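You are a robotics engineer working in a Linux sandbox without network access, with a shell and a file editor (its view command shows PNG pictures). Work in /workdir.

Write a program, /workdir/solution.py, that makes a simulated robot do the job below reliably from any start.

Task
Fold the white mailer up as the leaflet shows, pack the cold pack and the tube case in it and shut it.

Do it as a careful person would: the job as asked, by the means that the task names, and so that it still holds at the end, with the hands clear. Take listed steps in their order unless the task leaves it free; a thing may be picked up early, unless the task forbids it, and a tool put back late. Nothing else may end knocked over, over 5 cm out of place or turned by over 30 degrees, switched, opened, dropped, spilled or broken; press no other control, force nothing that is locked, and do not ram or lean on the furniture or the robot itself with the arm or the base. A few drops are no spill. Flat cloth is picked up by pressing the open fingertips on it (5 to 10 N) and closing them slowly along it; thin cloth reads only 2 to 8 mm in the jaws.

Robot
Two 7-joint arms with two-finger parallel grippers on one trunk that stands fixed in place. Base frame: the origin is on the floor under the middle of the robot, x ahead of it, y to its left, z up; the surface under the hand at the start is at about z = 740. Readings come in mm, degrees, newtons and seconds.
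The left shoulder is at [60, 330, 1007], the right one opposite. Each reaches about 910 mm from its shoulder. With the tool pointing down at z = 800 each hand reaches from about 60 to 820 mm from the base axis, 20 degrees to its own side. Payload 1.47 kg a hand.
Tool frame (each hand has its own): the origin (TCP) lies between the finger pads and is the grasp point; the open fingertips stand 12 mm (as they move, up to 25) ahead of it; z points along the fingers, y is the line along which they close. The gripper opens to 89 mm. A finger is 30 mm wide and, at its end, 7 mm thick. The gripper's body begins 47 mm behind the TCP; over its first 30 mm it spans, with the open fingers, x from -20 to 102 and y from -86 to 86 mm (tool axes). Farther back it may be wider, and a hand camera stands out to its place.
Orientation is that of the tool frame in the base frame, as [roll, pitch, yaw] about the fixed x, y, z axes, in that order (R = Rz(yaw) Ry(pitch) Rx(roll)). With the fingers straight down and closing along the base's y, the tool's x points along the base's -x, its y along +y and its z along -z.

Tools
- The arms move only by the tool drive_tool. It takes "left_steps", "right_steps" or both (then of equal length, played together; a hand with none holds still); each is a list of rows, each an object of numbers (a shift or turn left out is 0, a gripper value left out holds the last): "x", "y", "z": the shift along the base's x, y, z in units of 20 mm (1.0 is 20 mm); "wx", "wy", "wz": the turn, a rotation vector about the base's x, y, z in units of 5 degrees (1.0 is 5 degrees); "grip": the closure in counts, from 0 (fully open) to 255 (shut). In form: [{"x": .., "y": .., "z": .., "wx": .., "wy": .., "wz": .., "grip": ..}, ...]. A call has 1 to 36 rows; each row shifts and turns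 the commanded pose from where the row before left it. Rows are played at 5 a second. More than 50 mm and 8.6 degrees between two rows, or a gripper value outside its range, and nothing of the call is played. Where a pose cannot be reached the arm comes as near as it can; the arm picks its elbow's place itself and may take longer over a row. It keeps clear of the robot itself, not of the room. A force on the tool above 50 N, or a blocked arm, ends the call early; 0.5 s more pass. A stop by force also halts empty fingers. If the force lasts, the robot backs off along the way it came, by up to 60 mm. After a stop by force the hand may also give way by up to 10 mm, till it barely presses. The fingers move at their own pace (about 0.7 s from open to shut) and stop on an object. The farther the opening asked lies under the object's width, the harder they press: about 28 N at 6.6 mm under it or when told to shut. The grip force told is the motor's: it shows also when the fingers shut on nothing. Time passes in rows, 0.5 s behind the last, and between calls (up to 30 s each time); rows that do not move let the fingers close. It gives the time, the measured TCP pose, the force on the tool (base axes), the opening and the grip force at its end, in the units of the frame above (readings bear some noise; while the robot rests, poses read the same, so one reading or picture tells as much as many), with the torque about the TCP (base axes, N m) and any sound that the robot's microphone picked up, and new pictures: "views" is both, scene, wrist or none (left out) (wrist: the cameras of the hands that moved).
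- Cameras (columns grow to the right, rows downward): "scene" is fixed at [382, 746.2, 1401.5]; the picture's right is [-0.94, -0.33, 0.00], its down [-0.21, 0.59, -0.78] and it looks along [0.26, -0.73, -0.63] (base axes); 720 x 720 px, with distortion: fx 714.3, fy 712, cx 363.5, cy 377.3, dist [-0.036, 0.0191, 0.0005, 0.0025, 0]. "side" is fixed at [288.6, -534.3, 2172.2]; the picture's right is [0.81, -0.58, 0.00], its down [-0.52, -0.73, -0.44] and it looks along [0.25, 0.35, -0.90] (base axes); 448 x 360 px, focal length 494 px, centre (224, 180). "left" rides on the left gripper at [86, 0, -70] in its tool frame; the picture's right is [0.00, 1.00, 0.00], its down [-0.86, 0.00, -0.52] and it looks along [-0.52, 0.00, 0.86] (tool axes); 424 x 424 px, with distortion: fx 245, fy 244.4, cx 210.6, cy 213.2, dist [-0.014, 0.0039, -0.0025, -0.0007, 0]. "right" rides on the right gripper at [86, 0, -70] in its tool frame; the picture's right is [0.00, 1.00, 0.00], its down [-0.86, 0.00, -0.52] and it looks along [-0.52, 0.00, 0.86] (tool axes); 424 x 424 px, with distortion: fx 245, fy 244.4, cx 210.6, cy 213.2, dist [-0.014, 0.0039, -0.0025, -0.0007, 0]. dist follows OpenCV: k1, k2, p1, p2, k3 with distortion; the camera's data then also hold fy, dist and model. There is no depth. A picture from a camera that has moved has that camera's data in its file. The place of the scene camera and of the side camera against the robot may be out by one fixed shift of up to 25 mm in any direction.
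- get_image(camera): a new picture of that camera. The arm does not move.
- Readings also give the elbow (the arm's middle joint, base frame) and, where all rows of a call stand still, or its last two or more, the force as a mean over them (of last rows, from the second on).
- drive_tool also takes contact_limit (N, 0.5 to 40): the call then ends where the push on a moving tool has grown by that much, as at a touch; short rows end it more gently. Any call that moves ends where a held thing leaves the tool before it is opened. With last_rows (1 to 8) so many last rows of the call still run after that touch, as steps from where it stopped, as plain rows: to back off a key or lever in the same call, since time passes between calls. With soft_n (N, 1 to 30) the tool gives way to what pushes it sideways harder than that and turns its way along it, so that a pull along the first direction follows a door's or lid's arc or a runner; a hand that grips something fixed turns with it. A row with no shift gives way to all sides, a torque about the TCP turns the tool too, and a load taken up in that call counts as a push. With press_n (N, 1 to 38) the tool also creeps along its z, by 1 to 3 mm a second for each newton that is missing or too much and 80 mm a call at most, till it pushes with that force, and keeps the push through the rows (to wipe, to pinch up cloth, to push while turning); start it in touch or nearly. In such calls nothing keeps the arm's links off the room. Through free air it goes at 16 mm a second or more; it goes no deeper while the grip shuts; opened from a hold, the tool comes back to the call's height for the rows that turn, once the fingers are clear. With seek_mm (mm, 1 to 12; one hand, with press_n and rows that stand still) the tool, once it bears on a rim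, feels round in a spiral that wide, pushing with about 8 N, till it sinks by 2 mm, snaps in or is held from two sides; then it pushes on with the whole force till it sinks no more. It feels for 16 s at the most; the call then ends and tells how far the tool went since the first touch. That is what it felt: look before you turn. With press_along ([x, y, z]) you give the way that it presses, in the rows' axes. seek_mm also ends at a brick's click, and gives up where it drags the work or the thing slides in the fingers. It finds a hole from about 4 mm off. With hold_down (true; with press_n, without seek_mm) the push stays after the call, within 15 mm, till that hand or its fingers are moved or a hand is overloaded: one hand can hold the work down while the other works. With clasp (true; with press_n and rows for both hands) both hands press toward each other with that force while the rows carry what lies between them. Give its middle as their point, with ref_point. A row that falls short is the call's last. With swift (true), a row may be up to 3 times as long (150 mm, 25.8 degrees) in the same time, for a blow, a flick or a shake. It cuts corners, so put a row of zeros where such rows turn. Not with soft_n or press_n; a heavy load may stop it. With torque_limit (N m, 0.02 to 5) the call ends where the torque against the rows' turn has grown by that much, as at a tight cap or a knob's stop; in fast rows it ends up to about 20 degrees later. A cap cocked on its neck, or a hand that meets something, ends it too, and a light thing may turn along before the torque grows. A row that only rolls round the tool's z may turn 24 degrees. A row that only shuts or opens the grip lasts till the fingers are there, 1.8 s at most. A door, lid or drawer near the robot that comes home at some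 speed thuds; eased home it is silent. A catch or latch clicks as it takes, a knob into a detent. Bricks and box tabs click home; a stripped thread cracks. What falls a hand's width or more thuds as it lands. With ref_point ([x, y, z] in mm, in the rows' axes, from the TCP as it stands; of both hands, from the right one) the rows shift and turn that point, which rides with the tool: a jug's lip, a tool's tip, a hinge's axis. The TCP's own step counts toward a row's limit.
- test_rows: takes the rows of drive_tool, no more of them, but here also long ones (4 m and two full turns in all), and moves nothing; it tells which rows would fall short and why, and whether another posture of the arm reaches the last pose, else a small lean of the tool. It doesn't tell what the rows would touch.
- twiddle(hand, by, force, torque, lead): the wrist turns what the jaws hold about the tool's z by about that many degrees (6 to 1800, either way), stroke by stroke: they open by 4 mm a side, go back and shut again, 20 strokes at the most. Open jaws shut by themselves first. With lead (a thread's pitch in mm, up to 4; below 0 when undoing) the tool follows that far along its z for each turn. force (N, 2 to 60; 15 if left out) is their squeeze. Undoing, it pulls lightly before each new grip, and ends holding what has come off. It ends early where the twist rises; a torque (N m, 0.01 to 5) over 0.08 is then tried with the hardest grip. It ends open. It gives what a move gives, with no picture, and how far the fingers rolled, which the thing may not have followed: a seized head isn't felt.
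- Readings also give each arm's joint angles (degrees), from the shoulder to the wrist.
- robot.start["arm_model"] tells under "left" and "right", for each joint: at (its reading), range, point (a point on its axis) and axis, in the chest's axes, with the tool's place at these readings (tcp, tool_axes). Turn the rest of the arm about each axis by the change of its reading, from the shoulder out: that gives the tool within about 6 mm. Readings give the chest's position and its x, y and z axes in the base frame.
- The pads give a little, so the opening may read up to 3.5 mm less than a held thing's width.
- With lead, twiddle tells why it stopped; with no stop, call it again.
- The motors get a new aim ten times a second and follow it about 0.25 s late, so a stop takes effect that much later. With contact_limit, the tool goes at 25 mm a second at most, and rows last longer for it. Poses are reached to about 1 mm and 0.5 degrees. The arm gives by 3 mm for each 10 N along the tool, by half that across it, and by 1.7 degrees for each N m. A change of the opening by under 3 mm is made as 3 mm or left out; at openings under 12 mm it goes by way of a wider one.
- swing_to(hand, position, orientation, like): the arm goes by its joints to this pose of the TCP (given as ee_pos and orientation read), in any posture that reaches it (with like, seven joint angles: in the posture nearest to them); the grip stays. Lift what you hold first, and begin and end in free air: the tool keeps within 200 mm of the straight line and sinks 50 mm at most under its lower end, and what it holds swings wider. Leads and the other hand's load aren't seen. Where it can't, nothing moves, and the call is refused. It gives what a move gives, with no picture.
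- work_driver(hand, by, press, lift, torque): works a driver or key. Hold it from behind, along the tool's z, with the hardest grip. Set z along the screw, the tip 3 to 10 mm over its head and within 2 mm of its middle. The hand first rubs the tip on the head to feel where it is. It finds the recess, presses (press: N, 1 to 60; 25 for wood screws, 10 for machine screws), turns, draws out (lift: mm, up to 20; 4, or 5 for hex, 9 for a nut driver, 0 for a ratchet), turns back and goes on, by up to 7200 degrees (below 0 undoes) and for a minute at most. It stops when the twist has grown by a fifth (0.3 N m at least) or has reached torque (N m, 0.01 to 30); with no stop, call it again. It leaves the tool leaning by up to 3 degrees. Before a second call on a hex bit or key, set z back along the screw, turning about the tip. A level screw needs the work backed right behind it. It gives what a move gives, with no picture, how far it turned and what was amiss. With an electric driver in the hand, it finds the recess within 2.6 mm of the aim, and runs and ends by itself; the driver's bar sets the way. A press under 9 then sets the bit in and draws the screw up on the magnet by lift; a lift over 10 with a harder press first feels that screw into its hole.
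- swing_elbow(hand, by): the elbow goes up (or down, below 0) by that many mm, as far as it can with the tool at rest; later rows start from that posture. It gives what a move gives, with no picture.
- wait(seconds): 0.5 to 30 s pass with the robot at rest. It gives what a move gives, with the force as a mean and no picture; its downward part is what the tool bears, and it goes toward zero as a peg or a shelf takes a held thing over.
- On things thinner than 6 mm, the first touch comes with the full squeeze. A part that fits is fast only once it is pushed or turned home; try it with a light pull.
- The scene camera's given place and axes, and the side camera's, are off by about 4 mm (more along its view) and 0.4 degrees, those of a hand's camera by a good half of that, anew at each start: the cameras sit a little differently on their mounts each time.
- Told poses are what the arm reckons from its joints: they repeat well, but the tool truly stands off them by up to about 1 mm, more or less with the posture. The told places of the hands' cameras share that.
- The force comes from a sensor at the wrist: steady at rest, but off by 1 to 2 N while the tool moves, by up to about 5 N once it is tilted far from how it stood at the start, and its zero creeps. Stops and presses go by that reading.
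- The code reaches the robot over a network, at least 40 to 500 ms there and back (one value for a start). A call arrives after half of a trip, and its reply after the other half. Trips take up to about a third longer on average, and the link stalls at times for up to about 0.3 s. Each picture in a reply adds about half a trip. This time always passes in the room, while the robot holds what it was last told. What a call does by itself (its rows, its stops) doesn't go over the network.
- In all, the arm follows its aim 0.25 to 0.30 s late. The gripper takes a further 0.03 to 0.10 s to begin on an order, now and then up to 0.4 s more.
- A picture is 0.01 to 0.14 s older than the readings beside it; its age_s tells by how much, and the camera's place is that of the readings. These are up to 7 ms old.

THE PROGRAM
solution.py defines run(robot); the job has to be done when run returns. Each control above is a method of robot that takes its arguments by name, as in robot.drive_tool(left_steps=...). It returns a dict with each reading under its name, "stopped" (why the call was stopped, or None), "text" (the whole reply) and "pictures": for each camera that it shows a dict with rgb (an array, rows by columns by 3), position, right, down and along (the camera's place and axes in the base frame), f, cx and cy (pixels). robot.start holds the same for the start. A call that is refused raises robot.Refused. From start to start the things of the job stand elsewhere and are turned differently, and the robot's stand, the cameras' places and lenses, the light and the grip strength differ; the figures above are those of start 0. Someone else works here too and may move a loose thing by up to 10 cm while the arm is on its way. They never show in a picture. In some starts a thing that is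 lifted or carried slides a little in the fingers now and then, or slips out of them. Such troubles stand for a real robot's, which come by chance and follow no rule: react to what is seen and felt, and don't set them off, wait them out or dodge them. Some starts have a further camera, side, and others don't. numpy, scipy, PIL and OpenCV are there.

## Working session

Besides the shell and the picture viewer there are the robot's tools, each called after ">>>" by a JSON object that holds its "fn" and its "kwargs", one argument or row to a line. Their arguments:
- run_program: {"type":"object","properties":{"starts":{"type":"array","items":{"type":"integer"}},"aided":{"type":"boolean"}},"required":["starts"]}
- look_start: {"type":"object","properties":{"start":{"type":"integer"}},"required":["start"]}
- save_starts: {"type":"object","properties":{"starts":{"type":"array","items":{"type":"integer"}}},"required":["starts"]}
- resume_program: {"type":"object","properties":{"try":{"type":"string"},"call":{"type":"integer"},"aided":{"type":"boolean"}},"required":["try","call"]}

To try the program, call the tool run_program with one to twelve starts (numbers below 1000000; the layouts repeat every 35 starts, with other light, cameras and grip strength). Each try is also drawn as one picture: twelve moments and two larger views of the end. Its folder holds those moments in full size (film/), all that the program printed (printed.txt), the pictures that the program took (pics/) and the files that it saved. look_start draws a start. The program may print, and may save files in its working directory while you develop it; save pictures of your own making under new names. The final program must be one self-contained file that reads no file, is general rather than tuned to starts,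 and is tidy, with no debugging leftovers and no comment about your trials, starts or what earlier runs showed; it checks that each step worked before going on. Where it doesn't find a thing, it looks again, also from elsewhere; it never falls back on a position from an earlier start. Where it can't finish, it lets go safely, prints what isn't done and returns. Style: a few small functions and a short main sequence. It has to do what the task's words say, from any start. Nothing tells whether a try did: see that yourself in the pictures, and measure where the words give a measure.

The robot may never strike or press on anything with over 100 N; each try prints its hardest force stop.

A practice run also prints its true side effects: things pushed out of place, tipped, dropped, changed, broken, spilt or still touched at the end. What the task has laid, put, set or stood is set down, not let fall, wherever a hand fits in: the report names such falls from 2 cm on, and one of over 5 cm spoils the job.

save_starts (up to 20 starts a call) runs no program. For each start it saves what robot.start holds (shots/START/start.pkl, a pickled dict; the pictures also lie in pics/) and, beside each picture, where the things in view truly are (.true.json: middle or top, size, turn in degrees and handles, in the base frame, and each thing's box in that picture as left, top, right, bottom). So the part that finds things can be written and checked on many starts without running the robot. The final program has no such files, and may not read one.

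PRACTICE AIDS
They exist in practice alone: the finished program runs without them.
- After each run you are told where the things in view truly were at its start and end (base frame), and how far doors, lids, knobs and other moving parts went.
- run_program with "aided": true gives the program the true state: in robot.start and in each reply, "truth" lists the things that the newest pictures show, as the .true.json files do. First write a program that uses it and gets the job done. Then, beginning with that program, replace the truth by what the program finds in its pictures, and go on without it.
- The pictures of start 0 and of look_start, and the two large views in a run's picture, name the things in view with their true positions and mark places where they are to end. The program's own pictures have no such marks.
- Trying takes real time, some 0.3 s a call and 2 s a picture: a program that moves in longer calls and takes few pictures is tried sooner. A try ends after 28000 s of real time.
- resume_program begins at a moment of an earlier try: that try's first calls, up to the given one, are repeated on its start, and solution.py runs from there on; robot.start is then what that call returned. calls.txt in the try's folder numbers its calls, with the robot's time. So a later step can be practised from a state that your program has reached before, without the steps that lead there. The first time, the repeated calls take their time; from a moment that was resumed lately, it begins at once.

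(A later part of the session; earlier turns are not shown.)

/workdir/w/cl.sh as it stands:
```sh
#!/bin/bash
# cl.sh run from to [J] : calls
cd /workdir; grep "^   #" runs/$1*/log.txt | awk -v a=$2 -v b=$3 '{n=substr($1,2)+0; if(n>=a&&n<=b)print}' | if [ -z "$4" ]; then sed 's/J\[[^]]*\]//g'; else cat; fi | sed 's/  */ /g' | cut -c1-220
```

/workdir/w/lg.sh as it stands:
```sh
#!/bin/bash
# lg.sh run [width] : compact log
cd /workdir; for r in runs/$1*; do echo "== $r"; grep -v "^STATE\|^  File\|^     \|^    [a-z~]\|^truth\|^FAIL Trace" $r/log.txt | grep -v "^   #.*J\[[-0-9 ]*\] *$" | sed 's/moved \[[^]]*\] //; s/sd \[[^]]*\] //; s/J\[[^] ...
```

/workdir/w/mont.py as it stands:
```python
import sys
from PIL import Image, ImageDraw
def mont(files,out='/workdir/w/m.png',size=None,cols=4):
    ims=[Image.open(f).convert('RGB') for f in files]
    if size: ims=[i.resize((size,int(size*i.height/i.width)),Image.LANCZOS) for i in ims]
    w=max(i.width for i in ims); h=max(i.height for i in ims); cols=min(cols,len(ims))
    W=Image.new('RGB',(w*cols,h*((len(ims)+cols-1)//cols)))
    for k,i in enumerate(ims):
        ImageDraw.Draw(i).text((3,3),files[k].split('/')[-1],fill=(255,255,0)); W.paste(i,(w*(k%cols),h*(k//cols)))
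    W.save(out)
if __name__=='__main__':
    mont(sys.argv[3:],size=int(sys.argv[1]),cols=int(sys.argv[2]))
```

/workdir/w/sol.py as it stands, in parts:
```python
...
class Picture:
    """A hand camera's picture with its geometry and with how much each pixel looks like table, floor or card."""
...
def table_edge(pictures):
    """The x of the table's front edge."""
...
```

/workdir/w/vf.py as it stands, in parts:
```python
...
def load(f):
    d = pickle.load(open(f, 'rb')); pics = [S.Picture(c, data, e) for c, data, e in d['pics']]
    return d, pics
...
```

```bash
cd /workdir; w/lg.sh 064_start9 170 | head -40; ls runs/064_start9 runs/064_start9/film; python3 w/mont.py 720 2 runs/064_start9/film/$(ls runs/064_start9/film | tail -1) runs/064_start22/film/$(ls runs/064_start22/film | sed -n 3p)
```

```text
== runs/064_start9
 fit #5 ok [ 547.1 40.5 -167. ] err [ 0.1 0.5 -0. ] n 211/267 sh 0.000 
 fit #8 ok [ 545.2 36.4 -167.4] err [-1.8 -3.6 -0.4] n 266/382 sh 0.002 
survey [ 546. 39.8 -167.2] edge 296.3 s -1 [array([ 1.3, 2. , 0.9, 0.1, 0.1, -0. ]), array([-1.2, 1. , 2.8, -0.2, -0.1, -0.1])]
STEP 0 set_aside call 8 t 15.2
 item cold pack [564.6 467.2 62.8] ([568.0, 473.0, 748.0], 62.0, 0)
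STEP 1 set_aside call 8 t 15.2
 item tube case [ 489.6 -264.7 123.3] ([490.0, -265.0, 751.0], -57.0, 0)
 item tube case [ 489. -264.6 123. ] ([490.0, -265.0, 751.0], -57.0, 0)
 in hand [-0.3 -6.8 2.7] est [ 611.8 -335.7 769. ] ([612.0, -336.0, 767.0], -57.0, 0)
 #18 drive t32 r [ 613 -337 772] F[ 0.1 0.1 -0.2] w48.0 g27 stopped in row 5 (right hand): the force on the tool changed by as much as was asked; the commanded pose now l
 item tube case [ 612.2 -336.7 123. ] ([613.0, -337.0, 751.0], -57.0, 0)
STEP 2 raise_back_wall call 22 t 37.8
 fit #27 ok [ 546.6 40.1 -167.3] err [-0.4 0.1 -0.3] n 372/383 sh 0.001 
 fit #34 ok [ 496.7 46.2 -178.9] err [-0.3 0.2 0.1] n 368/386 sh 0.001 
 fit #41 ok [ 440.3 50.4 -180.1] err [ 0.3 0.4 -0.1] n 348/383 sh 0.001 
 fit #48 ok [ 387.5 52.6 -180. ] err [ 0.5 -0.4 -0. ] n 292/363 sh 0.001 
 fit #55 ok [ 387. 52.7 -180.1] err [-1. -0.3 -0.1] n 289/357 sh 0.001 
 fit #62 ok [ 387. 52.6 -180.2] err [ 0. -0.4 -0.2] n 285/358 sh 0.001 
 fit #69 ok [ 387.1 52.6 -180.2] err [-0.9 -0.4 -0.2] n 287/364 sh 0.001 
 fit #76 ok [ 386.9 52.5 -180.2] err [-1.1 0.5 -0.2] n 288/364 sh 0.001 
 fit #83 ok [ 386.8 52.3 -180.2] err [-1.2 -0.7 -0.2] n 277/364 sh 0.001 
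 fit #90 ok [ 387.1 52.3 -180.3] err [ 0.1 0.3 -0.3] n 287/367 sh 0.001 
 fit #97 ok [ 387.3 52.1 -180.4] err [ 0.3 0.1 -0.4] n 289/363 sh 0.001 
 fit #104 ok [ 386.6 52. -180.2] err [-0.4 0. -0.2] n 280/364 sh 0.001 
 fit #111 ok [ 386.8 51.8 -180.2] err [-0.2 -0.2 -0.2] n 287/366 sh 0.001 
 fit #118 ok [ 386.8 51.8 -180.1] err [-0.2 -0.2 -0.1] n 280/366 sh 0.001 
TROUBLE Trouble('the blank does not come to lie at the edge')
 fit #134 ok [ 386.6 50.5 -179.9] err [-0.4 -0.5 0.1] n 154/216 sh 0.001 
 fit #137 ok [ 386.9 51.1 -180. ] err [-0.1 0.1 -0. ] n 293/369 sh 0.001 
 fit #142 ok [ 387.2 51.1 -180. ] err [ 0.2 0.1 -0. ] n 293/366 sh 0.001 
 fit #149 ok [ 386.7 51.1 -180.1] err [-0.3 0.1 -0.1] n 287/366 sh 0.001 
 fit #156 ok [ 386.9 50.7 -180.1] err [-0.1 -0.3 -0.1] n 285/368 sh 0.001 
 fit #163 ok [ 387.1 50.8 -180.2] err [-0.9 -0.2 -0.2] n 292/366 sh 0.001 
 fit #170 ok [ 386.8 50.5 -180.2] err [-1.2 -0.5 -0.2] n 291/370 sh 0.001 
 fit #177 ok [ 386.9 50.6 -180.2] err [-1.1 -0.4 -0.2] n 290/366 sh 0.001 
 fit #184 ok [ 386.6 50.6 -180.2] err [-0.4 -0.4 -0.2] n 288/365 sh 0.001 
 fit #191 ok [ 386.9 50.5 -180.2] err [-0.1 -0.5 -0.2] n 291/364 sh 0.001 
 fit #198 ok [ 387.2 50.6 -180.3] err [-0.8 -0.4 -0.3] n 289/362 sh 0.001 
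 fit #205 ok [ 387. 50.9 -180.3] err [-1. -0.1 -0.3] n 285/354 sh 0.001 
runs/064_start9:
calls.txt
film
film.png
fit005_15.pkl
fit008_15.pkl
fit027_30.pkl
fit034_30.pkl
fit041_30.pkl
fit048_30.pkl
fit055_30.pkl
fit062_30.pkl
fit069_30.pkl
fit076_30.pkl
fit083_30.pkl
fit090_30.pkl
fit097_30.pkl
fit104_30.pkl
fit111_30.pkl
fit118_30.pkl
fit134_15.pkl
fit137_15.pkl
fit142_30.pkl
fit149_30.pkl
fit156_30.pkl
fit163_30.pkl
fit170_30.pkl
fit177_30.pkl
fit184_30.pkl
fit191_30.pkl
fit198_30.pkl
fit205_30.pkl
fit212_30.pkl
fit219_30.pkl
fit226_30.pkl
fit233_30.pkl
fit249_15.pkl
fit252_15.pkl
fit257_30.pkl
fit264_30.pkl
fit271_30.pkl
fit278_30.pkl
fit285_30.pkl
fit292_30.pkl
fit299_30.pkl
fit306_30.pkl
fit313_30.pkl
fit320_30.pkl
fit327_30.pkl
fit334_30.pkl
fit341_30.pkl
fit348_30.pkl
fit364_15.pkl
fit367_15.pkl
fit372_30.pkl
fit379_30.pkl
fit386_30.pkl
fit393_30.pkl
fit400_30.pkl
fit407_30.pkl
fit414_30.pkl
fit421_30.pkl
fit428_30.pkl
fit435_30.pkl
fit442_30.pkl
fit449_30.pkl
fit456_30.pkl
fit463_30.pkl
hand017.pkl
item011.pkl
item021.pkl
log.txt
pics
printed.txt
solution.py

runs/064_start9/film:
00_0s.png
01_41s.png
02_82s.png
03_116s.png
04_176s.png
05_254s.png
06_358s.png
07_499s.png
08_692s.png
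09_812s.png
10_949s.png
11_1011s.png
```

View /workdir/w/m.png

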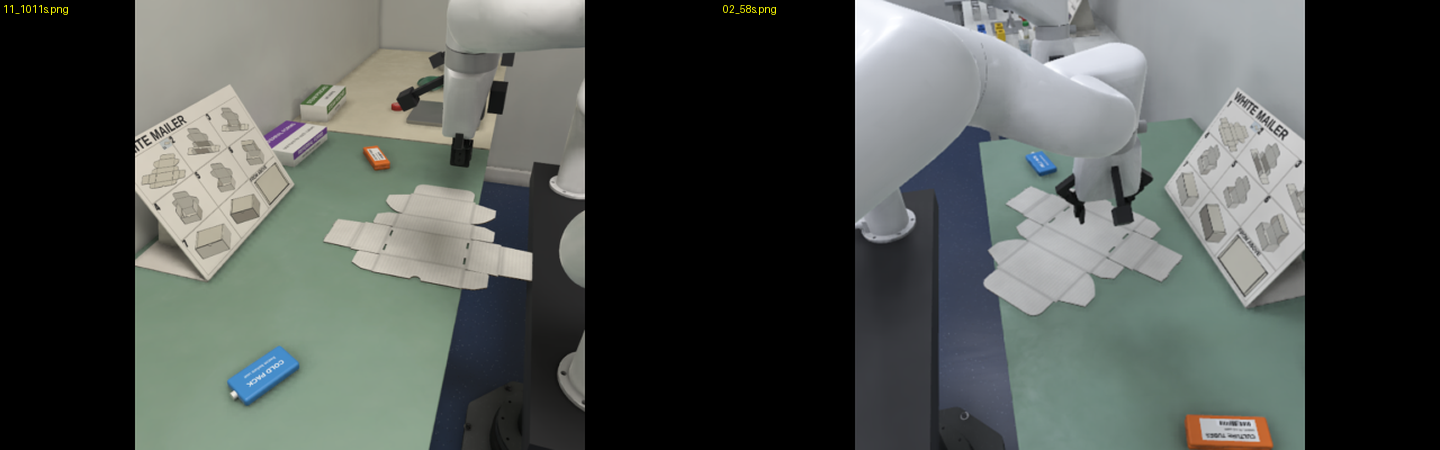

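```bash
cd /workdir; w/lg.sh 064_start22 150 | grep -A14 "^survey\|STEP 2" | grep "fit\|survey" | head -12; w/lg.sh 061_start4 150 | grep -A14 "^survey\|STEP 2" | grep "fit\|survey" | head -12; python3 - <<'E'
import json,glob,pickle
for k in (4,8,9,18,19,22,27,28):
    t=json.load(open(sorted(glob.glob(f'shots/{k}/pics/*scene*.true.json'))[0]))['things']
    print(k, {x['name'].replace('white mailer ',''):x.get('now') for x in t if 'now' in x and abs(x['now'])>0.05})
print([ (x['name'], x.get('centre'), x.get('size')) for x in t if 'now' not in x])
print([x for x in t if 'outer' in x['name']])
for f in ('runs/064_start9/fit083_30.pkl',):
    d=pickle.load(open(f,'rb')); print({k:(v.get('now'),v.get('centre')) for k,v in d['truth'].items() if 'wall' in k})
E
```

```text
survey [524.7 207.7 129.8] edge 299.6 s -1 [array([-0.5, -1. , 5.6, 0.1, -0.2, 0.2]), array([-1.8, 1.2, 3.3, -0.1, -0.1, 0. ])]
 fit #41 ok [524.6 207.5 129.8] err [ 1.6 -0.5 -0.2] n 358/376 sh 0.001 
 fit #49 ok [510.1 170.8 171. ] err [ 1.1 -0.2 -0. ] n 375/381 sh 0.001 
 fit #56 ok [459.5 136.1 177.7] err [ 1.5 0.1 -0.3] n 375/392 sh 0.001 
 fit #63 ok [410.4 102.4 176.9] err [ 1.4 -0.6 -0.1] n 336/379 sh 0.001 
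 fit #70 ok [359.8 69.9 176.9] err [ 1.8 -0.1 -0.1] n 295/382 sh 0.001 
 fit #77 ok [331.3 52.7 177.6] err [ 2.3 -0.3 -0.4] n 257/386 sh 0.001 
 fit #82 ok [331.4 52.7 177.8] err [ 1.4 -0.3 -0.2] n 149/232 sh 0.000 
 fit #94 ok [332. 52.4 177.6] err [ 1. -2.6 -0.4] n 231/368 [231, 202, 254, 0, 0] sh 0.001 BW=88/87
 fit #100 ok [335.8 50.1 177.2] err [ 2.8 -1.9 -0.8] n 97/171 sh 0.002 BW=82/81
 fit #113 ok [334.8 48.4 178.7] err [ 0.8 -1.6 -0.3] n 247/365 [247, 261, 266, 0, 0] sh 0.001 FW=83/82 BW=80/79
 fit #122 ok [461.5 -0.6 89.6] err [ 1.5 -1.6 -0.4] n 102/135 sh 0.000 FW=90/90 BW=79/78
survey [406.5 -46.6 -75.4] edge 294.9 s 1 [array([ 0.3, 2.2, 1.3, -0.2, 0.3, -0.1]), array([ 0.7, 1.8, 2.3, -0.1, -0.3, 0.1])]
 fit #27 ok [406.9 -47. -75.4] err [0.9 0. 0.6] n 333 / 363 sh 0.000 
 fit #34 BAD [418. -45.3 -18.2] err [ 9. 1.7 48.8] n 19 / 367 sh 0.265 
 fit #34 ok [409.9 -47.6 -66.5] err [ 0.9 -0.6 0.5] n 328 / 373 sh 0.001 
 fit #41 BAD [458.7 -81.2 -23.6] err [ 52.7 -33.2 31.4] n 30 / 380 sh 0.177 
 fit #41 ok [407.8 -48.7 -55.2] err [ 1.8 -0.7 -0.2] n 338 / 371 sh 0.001 
 fit #56 ok [407.4 -48.9 -40.9] err [0.4 1.1 0.1] n 224 / 251 sh 0.000 
 fit #59 ok [408.4 -50.3 -40.7] err [ 1.4 -0.3 0.3] n 340 / 371 sh 0.001 
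 fit #64 ok [408.4 -50.5 -40.7] err [ 1.4 -0.5 0.3] n 338 / 370 sh 0.000 
 fit #71 ok [418.7 -69.2 -6.4] err [ 1.7 -0.2 0.6] n 337 / 375 sh 0.001 
 fit #78 ok [363.5 -59.8 2.2] err [1.5 0.2 0.2] n 276 / 380 sh 0.001 
4 {}
8 {}
9 {}
18 {}
19 {}
22 {}
27 {}
28 {}
[('white mailer', [430.0, -35.0, 741.0], [186.0, 108.0, 3.0]), ('cold pack', [400.0, 400.0, 748.0], [111.0, 55.0, 17.0]), ('white mailer inside', None, [142.0, 81.0]), ('tube case', [521.0, -292.0, 751.0], [125.0, 48.0, 22.0])]
[{'name': 'white mailer right outer wall', 'centre': [363.0, -140.0, 741.0], 'moves': 'turns', 'axis': [-0.85, 0.53, 0.0], 'pivot': [380.0, -113.0, 741.0], 'now': -0.0, 'shut_open': [90.0, 0.0], 'box': [456, 277, 523, 328]}, {'name': 'white mailer left outer wall', 'centre': [496.0, 71.0, 741.0], 'moves': 'turns', 'axis': [0.85, -0.53, 0.0], 'pivot': [479.0, 44.0, 741.0], 'now': -0.0, 'shut_open': [90.0, 0.0], 'box': [312, 341, 389, 403]}]
{'back wall': (-0.1, [387.0, -33.0, 742.0]), 'front wall': (0.0, [388.0, 138.0, 742.0]), 'right outer wall': (-0.7, [263.0, 53.0, 741.0]), 'right wall top': (-0.1, [228.0, 53.0, 741.0]), 'right inner wall': (-0.1, [194.0, 53.0, 740.0])}
```

```bash
cd /workdir; python3 - <<'E'
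import json,glob,pickle
for f in ['runs/064_start22/fit063_30.pkl','runs/064_start22/fit070_30.pkl','runs/064_start22/fit077_30.pkl','runs/064_start9/fit041_30.pkl','runs/064_start9/fit048_30.pkl']+sorted(glob.glob('runs/061_start4/fit0[78]*_30.pkl')):
    d=pickle.load(open(f,'rb')); print(f[5:], d['truth'].get('white mailer',{}).get('centre'), {k:(v.get('now'),v.get('centre')) for k,v in d['truth'].items() if ('outer' in k or 'inner' in k) and v['centre'][0]<400})
E
w/cl.sh 064_start9 42 55; w/cl.sh 064_start22 64 70; python3 w/vf.py runs/064_start22/fit077_30.pkl runs/064_start9/fit083_30.pkl
```

```text
064_start22/fit063_30.pkl [409.0, 103.0, 742.0] {'right outer wall': (0.0, [284.0, 109.0, 742.0])}
064_start22/fit070_30.pkl [358.0, 70.0, 742.0] {'right outer wall': (0.0, [234.0, 76.0, 742.0])}
064_start22/fit077_30.pkl [329.0, 53.0, 742.0] {'right outer wall': (0.1, [204.0, 57.0, 742.0])}
064_start9/fit041_30.pkl [440.0, 50.0, 742.0] {'right outer wall': (0.0, [315.0, 51.0, 742.0])}
064_start9/fit048_30.pkl [387.0, 53.0, 742.0] {'right outer wall': (-0.3, [262.0, 53.0, 741.0])}
061_start4/fit071_30.pkl [417.0, -69.0, 742.0] {'left outer wall': (0.0, [293.0, -55.0, 742.0])}
061_start4/fit078_30.pkl [362.0, -60.0, 742.0] {'left outer wall': (0.1, [237.0, -64.0, 742.0])}
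061_start4/fit085_30.pkl [331.0, -55.0, 742.0] {'left outer wall': (0.1, [206.0, -61.0, 742.0])}
 #42 drive t82 l [453 131 768] F[-0.2 -0.3 0.1] w0.0 g23 r [459 -67 768] F[0.2 0. 0.2] w0.0 g21 
 #43 drive t84 l [453 131 766] F[-1.6 0.4 5.2] w0.0 g23 r [459 -67 767] F[-2.1 -1.3 6.1] w0.0 g20 
 #44 drive t88 l [376 134 767] F[ 2.7 -0.3 4.2] w0.0 g23 r [370 -64 767] F[ 2.7 -0.9 4.5] w0.0 g21 
 #45 drive t90 l [375 134 835] F[ 0. 0. -0.1] w0.0 g23 r [370 -64 836] F[0. 0.2 0.1] w0.0 g21 
 #46 drive t93 l [351 257 964] F[-0.3 -0.1 0. ] w0.0 g23 r [ 350 -152 964] F[ 0.1 -0.1 -0.2] w0.0 g20 
 #49 drive t98 l [408 133 767] F[0.4 0. 0.1] w0.0 g23 r [413 -65 768] F[-0.1 0.2 0.2] w0.0 g21 
 #50 drive t100 l [408 133 766] F[-1.6 0.7 5.4] w0.0 g23 r [413 -65 767] F[-1.6 -1.2 5.7] w0.0 g21 
 #51 drive t104 l [334 136 767] F[ 2.5 -0.2 4.6] w0.0 g22 r [328 -61 767] F[ 2.9 -0.4 4.6] w0.0 g20 
 #52 drive t105 l [331 137 834] F[-0.5 -0.1 0.3] w0.0 g23 r [325 -62 834] F[-0.1 0. -0.1] w0.0 g21 
 #53 drive t109 l [298 259 964] F[ 0. 0. -0.3] w0.0 g23 r [ 298 -150 964] F[0.1 0.3 0.1] w0.0 g21 
 #64 drive t116 l [426 192 768] F[-0.4 0.2 0.8] w0.0 g23 r [422 -6 768] F[ 0. 0.1 -0.4] w0.0 g20 
 #65 drive t117 l [427 192 767] F[-2. 0.6 4.9] w0.0 g23 r [422 -6 767] F[-2.1 -2.1 6.4] w0.0 g20 
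 #66 drive t121 l [352 149 767] F[0.7 1.4 4.1] w0.0 g23 r [354 -49 767] F[1.6 0.6 5.2] w0.0 g20 
 #67 drive t122 l [351 149 836] F[-0.6 -0.3 0.8] w0.0 g23 r [353 -50 835] F[ 0. 0.2 -0.1] w0.0 g21 
 #68 drive t126 l [328 275 965] F[-0.7 -0.2 0.5] w0.0 g22 r [ 329 -132 964] F[-0.2 0. -0.6] w0.0 g20 
[331.3  52.7 177.6] [0.6 0.3 0.1] 257 0.0008303979213264937 {}
[ 386.8   52.3 -180.2] [0.6 0.2 0.1] 277 0.0011677167064957637 {}
```

View /workdir/w/m.png

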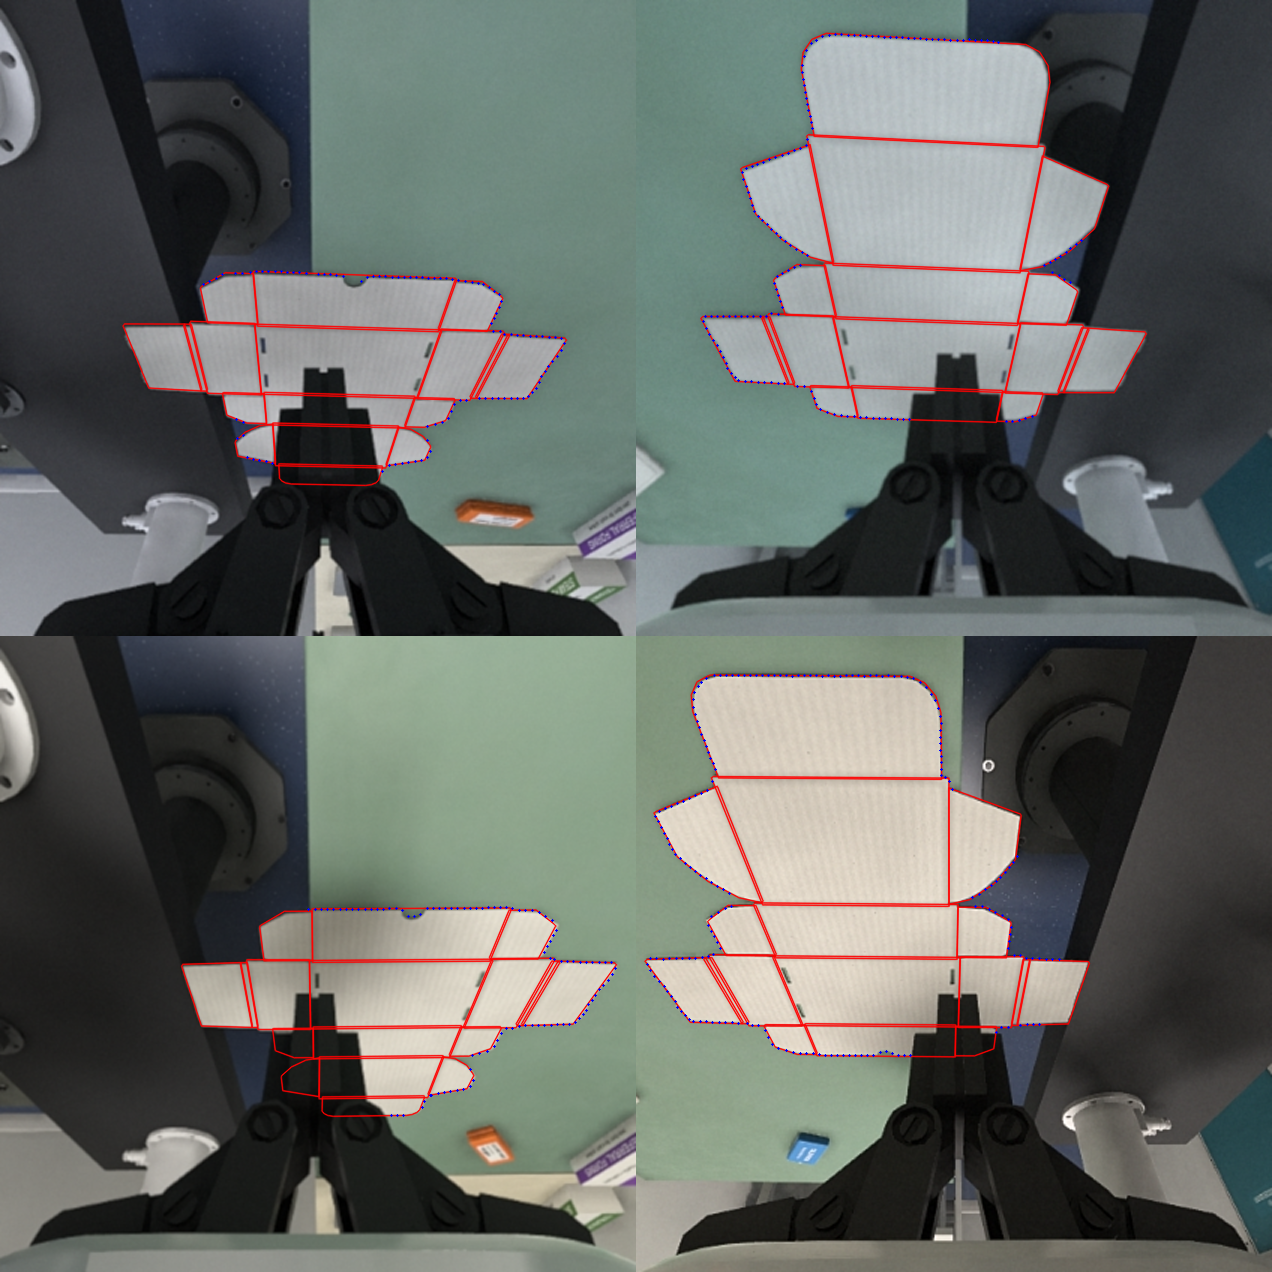

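```bash
cd /workdir; w/lg.sh 064_start22 190 | sed -n '/STEP 7/,$p' | grep -v "item\|in hand" | head -60; cd w; python3 - <<'E'
import pickle, numpy as np, sol as S
out=[]
for k in range(35):
    d=pickle.load(open(f'../shots/{k}/start.pkl','rb'))
    ps=[S.Picture(c,d['pictures'][c],np.zeros(6)) for c in ('left','right')]
    try: out.append((k,round(S.table_edge(ps))))
    except Exception as e: out.append((k,None))
print(out)
E
```

```text
STEP 7 raise_side_wall call 159 t 397.3
 fit #167 ok [465.7 -0.4 89.2] err [ 1.7 -0.4 0.2] n 116/143 [116, 116, 116, 116, 116] sh 0.000 FW=90/90 BW=78/77 ROW=20/20
STEP 8 roll_side_wall call 167 t 416.9
 fit #173 ok [466.3 -1.7 89.7] err [ 0.3 -0.7 -0.3] n 91/114 sh 0.000 FW=90/90 BW=90/88 ROW=21/20
 #182 drive t466 r [472 -91 788] F[-10.6 -8.5 33.8] w9.6 g27 heard: click, click
 fit #187 ok [464.9 -2.4 89.9] err [-1.1 -1.4 0.9] n 95/116 [80, 78, 95, 0, 0] sh 0.012 FW=90/90 BW=89/88 ROW=54/90 RWT=45/80 RIW=55/99
STEP 9 raise_side_wall call 187 t 475.8
 fit #193 ok [467.2 -2.4 89. ] err [ 2.2 -1.4 0. ] n 214/255 sh 0.005 FW=90 BW=89 ROW=54/90 RWT=48/80 RIW=58/99
 fit #200 ok [470.7 -2. 88.8] err [ 1.7 -1. -0.2] n 107/121 sh 0.000 FW=90/90 BW=89/88 ROW=54/90 RWT=45/80 RIW=55/99
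 fit #208 ok [471.1 -1.6 88.9] err [ 2.1 -1.6 -0.1] n 98/121 [98, 98, 97, 96, 96] sh 0.000 FW=90/90 BW=89/88 LOW=21 ROW=54/90 RWT=45/80 RIW=55/99
STEP 10 roll_side_wall call 208 t 515.4
 #212 drive t530 l [478 82 786] F[ 0.7 -0.3 1. ] w25.5 g3 stopped in row 5 (left hand): the held thing left the tool; the commanded pose is now the measured one
 #219 drive t541 l [480 89 784] F[-11.5 11.7 34.7] w9.6 g25 heard: click, click
 fit #224 ok [471.5 -1.9 88.6] err [ 1.5 -0.9 -0.4] n 84/92 [84, 81, 94, 0, 0] sh 0.000 FW=90/90 BW=90/89 ROW=54/90 RWT=45/80 RIW=55/99
STEP 11 fold_flap call 224 t 550.1
 fit #232 ok [471.1 -1.1 88.6] err [ 2.1 -1.1 -0.4] n 82/123 [82, 81, 78, 79, 79] sh 0.011 FW=90/90 BW=89/89 FLAP=58 ROW=54/90 RWT=45/80 RIW=55/99
STEP 12 fold_wing call 232 t 573.4
 fit #238 ok [471.7 -3.2 89.2] err [ 1.7 -1.2 0.2] n 75/116 [75, 75, 75, 75, 75] sh 0.010 FW=90/90 BW=89/89 FLAP=52 LW=94 ROW=54/90 RWT=45/80 RIW=55/99
STEP 13 fold_wing call 238 t 592.6
 fit #244 ok [471.3 -2.7 88.9] err [ 1.3 -0.7 -0.1] n 199/243 sh 0.007 FW=90 BW=89 FLAP=55/54 LW=94/72 ROW=53/90 RWT=47/80 RIW=57/99
 fit #251 ok [471.1 -3.4 89.2] err [-0.9 -0.4 0.2] n 85/125 sh 0.009 FW=90/90 BW=89/89 FLAP=55 LW=94/72 ROW=54 RWT=46/80 RIW=56/99
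 fit #258 ok [471.4 -3.6 88.8] err [-0.6 -1.6 -0.2] n 103/139 [103, 103, 100, 101, 0] sh 0.021 FW=90/90 BW=89/89 LID=-29 FLAP=55 LW=94/72 RW=94 ROW=53/90 RWT=51/80 RIW=61/99
STEP 14 pack call 258 t 633.4
 fit #264 ok [473.5 -3.7 88.2] err [ 1.5 -0.7 -0.8] n 279/322 sh 0.005 FW=90 BW=89 LID=-30 FLAP=52/52 LW=94/72 RW=93/96 ROW=54/90 RWT=46/80 RIW=57/99
 fit #280 ok [472.5 -3.5 89. ] err [ 0.5 -0.5 -0. ] n 151/174 sh 0.008 FW=90/90 BW=89/89 LID=-30/-30 FLAP=52/52 LW=94/72 RW=94/96 ROW=54/90 RWT=45/80 RIW=56/99
 fit #288 ok [471.8 -5.8 86.7] err [ 1.8 -0.8 -0.3] n 283/326 sh 0.004 FW=90/89 BW=89/88 LID=-31/-30 FLAP=52/52 LW=94/72 RW=93/96 ROW=54/90 RWT=45/80 RIW=55/99
STEP 15 pack call 291 t 685.5
 fit #294 ok [471.7 -5.6 86.5] err [ 1.7 -0.6 -0.5] n 278/325 sh 0.004 FW=90/89 BW=89 LID=-30/-30 FLAP=52/52 LW=94/72 RW=93/96 ROW=53/90 RWT=44/80 RIW=54/99
 fit #310 ok [472.5 -5. 86.9] err [ 2.5 0. -0.1] n 122/148 sh 0.001 FW=90/89 BW=89/89 LID=-30/-30 FLAP=55/52 LW=93/72 RW=94/96 ROW=54/90 RWT=45/80 RIW=55/99
 fit #318 ok [471.9 -5.7 86.6] err [ 1.9 -0.7 -0.4] n 278/328 sh 0.004 FW=90/89 BW=89/89 LID=-30/-30 FLAP=52/52 LW=94/72 RW=93/96 ROW=54/90 RWT=45/80 RIW=55/99
STEP 16 shut_lid call 321 t 731.5
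 fit #324 ok [471.6 -6. 86.7] err [ 1.6 -1. -0.3] n 212/256 sh 0.019 FW=90/89 BW=89 LID=-30/-30 FLAP=55/52 LW=94/72 RW=94/96 ROW=53/90 RWT=50/80 RIW=61/99
 #331 drive t757 r [505 -10 869] F[-2.9 -3.1 6.1] w53.1 g2 stopped in row 20 (right hand): the force on the tool passed its limit at 53 N (the readings are from after the stop); the commande
TROUBLE Trouble('stopped in row 20 (right hand): the force on the tool passed its limit at 53 N (the readings are from after the stop); the commanded pose is now the measured one')
 fit #343 ok [516.1 3.4 98.4] err [1.1 1.4 0.4] n 218/257 [0, 0, 0, 218, 216] sh 0.001 FW=90 BW=89 LID=-15 FLAP=64/96 LW=94/39 RW=94/96 ROW=64/90 RWT=44/80 RIW=55/99
 fit #346 ok [516.5 1.3 97.4] err [ 1.5 -0.7 -0.6] n 253/312 sh 0.012 FW=90 BW=89 LID=-15/-16 FLAP=65/96 LW=94/39 RW=94/96 ROW=55/90 RWT=49/80 RIW=59/99
 fit #349 BAD [515.6 0.9 97.9] err [ 0.6 -1.1 -0.1] n 206/299 sh 0.076 FW=90 BW=89 LID=0/-16 FLAP=68/96 LW=94/39 RW=94/96 ROW=56/90 RWT=51/80 RIW=61
 fit #349 BAD [515.6 0.9 97.9] err [ 0.6 -1.1 -0.1] n 205/302 sh 0.078 FW=90 BW=89 LID=1/-16 FLAP=67/96 LW=94/39 RW=94/96 ROW=56/90 RWT=51/80 RIW=61
TROUBLE Trouble('the mailer does not look as it should')
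 fit #361 ok [516.3 3.4 98.2] err [1.3 1.4 0.2] n 216/257 sh 0.002 FW=90 BW=89 LID=-15 FLAP=64/96 LW=94/39 RW=94/96 ROW=64/90 RWT=45/80 RIW=55/99
 fit #364 ok [516.5 1.1 97.6] err [ 1.5 -0.9 -0.4] n 261/310 sh 0.012 FW=90 BW=89 LID=-15/-16 FLAP=65/96 LW=94/39 RW=94/96 ROW=55/90 RWT=49/80 RIW=60/99
 fit #367 ok [515.7 1. 97.7] err [ 0.7 -1. -0.3] n 222/284 sh 0.025 FW=90 BW=89 LID=-15/-16 FLAP=95/96 LW=94/39 RW=94/96 ROW=56/90 RWT=51/80 RIW=61
 #375 drive t840 l [501 108 857] F[-1.6 0.6 0.6] w39.9 g0 stopped in row 3 (left hand): the held thing left the tool; the commanded pose is now the measured one
 fit #379 ok [511.2 -7.3 104.1] err [ 2.2 -1.3 -0.9] n 254/311 [207, 0, 0, 250, 254] sh 0.019 FW=90 BW=90 LID=-15/-17 FLAP=64/98 LW=94/50 RW=94/96 ROW=57/90 RWT=51/80 RIW=61/99
TROUBLE Trouble('the lid stands at -15 degrees')
 fit #391 ok [510.7 -4.7 104.8] err [ 1.7 1.3 -0.2] n 209/257 sh 0.001 FW=90 BW=89 LID=-15/-17 FLAP=64/98 LW=94/50 RW=94/96 ROW=64/90 RWT=45/80 RIW=55/99
 fit #394 ok [511.1 -7.3 104.1] err [ 2.1 -1.3 -0.9] n 245/301 sh 0.018 FW=90 BW=90 LID=-15/-17 FLAP=67/98 LW=94/50 RW=94/96 ROW=56/90 RWT=51/80 RIW=60/99
 fit #397 ok [510.4 -7.7 104.4] err [ 1.4 -1.7 -0.6] n 209/281 sh 0.025 FW=90 BW=89 LID=-15/-17 FLAP=97/98 LW=94/50 RW=93/96 ROW=58/90 RWT=52/80 RIW=62
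 #405 drive t893 l [483 97 853] F[-1.5 0.4 0.4] w39.9 g0 stopped in row 3 (left hand): the held thing left the tool; the commanded pose is now the measured one
 fit #409 ok [507.6 -14.5 109.9] err [ 1.6 -0.5 -0.1] n 256/315 [256, 269, 0, 259, 258] sh 0.027 FW=90 BW=89 LID=89/-17 FLAP=90/98 LW=94/58 RW=94/96 ROW=58/90 RWT=51/81 RIW=61/99
[(0, 440), (1, 393), (2, 395), (3, 390), (4, 295), (5, 392), (6, 486), (7, 388), (8, 293), (9, 293), (10, 393), (11, 438), (12, 390), (13, 437), (14, 344), (15, 395), (16, 439), (17, 437), (18, 299), (19, 296), (20, 346), (21, 394), (22, 293), (23, 414), (24, 443), (25, 345), (26, 344), (27, 293), (28, 291), (29, 391), (30, 388), (31, 345), (32, 446), (33, 340), (34, 347)]
```

```bash
cd /workdir; w/cl.sh 064_start22 232 238; w/cl.sh 064_start22 251 258; python3 w/vf.py runs/064_start22/fit244_15.pkl runs/064_start22/fit264_15.pkl
```

```text
 #233 drive t580 l [375 148 867] F[-4.7 1.2 1.6] w0.0 g23 
 #234 drive t584 l [432 59 867] F[-2.7 2.4 1.9] w0.0 g23 
 #235 drive t587 l [486 183 880] F[-4.6 0.6 1.9] w0.0 g23 
 #236 drive t590 l [507 244 909] F[-3.4 0.5 1.8] w0.0 g23 
 #237 drive t593 l [381 204 963] F[-1. 0.1 1. ] w0.0 g23 
 #252 drive t618 r [ 368 -148 866] F[-0.2 0.3 -0.1] w0.0 g22 
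 #253 drive t623 r [429 -61 866] F[ 1.4 -1.1 0.1] w0.0 g23 
 #254 drive t626 r [418 -61 876] F[-0.1 -0.3 -0.4] w0.0 g22 
 #255 drive t629 r [ 479 -189 878] F[-0.3 0.4 -0.5] w0.0 g23 
 #256 drive t630 r [ 498 -251 909] F[-0.4 0.1 0. ] w0.0 g23 
 #257 drive t633 r [ 381 -208 963] F[-0.2 -0.2 0.3] w0.0 g23 
[471.3  -2.7  88.9] [0.6 0.4 0.3] 199 0.006612727555624708 {'front wall': 90, 'back wall': 89, 'flap': 55, 'left front ear': 90, 'left back ear': 90, 'left wing': 94, 'left outer wall': 90, 'left wall top': 80, 'left inner wall': 99, 'right front ear': 90, 'right back ear': 90, 'right outer wall': 53, 'right wall top': 47, 'right inner wall': 57}
[473.5  -3.7  88.2] [0.5 0.4 0.3] 279 0.005008554985223207 {'front wall': 90, 'back wall': 89, 'lid': -30, 'flap': 52, 'left front ear': 90, 'left back ear': 90, 'left wing': 94, 'left outer wall': 90, 'left wall top': 80, 'left inner wall': 99, 'right front ear': 90, 'right back ear': 90, 'right wing': 93, 'right outer wall': 54, 'right wall top': 46, 'right inner wall': 57}
```

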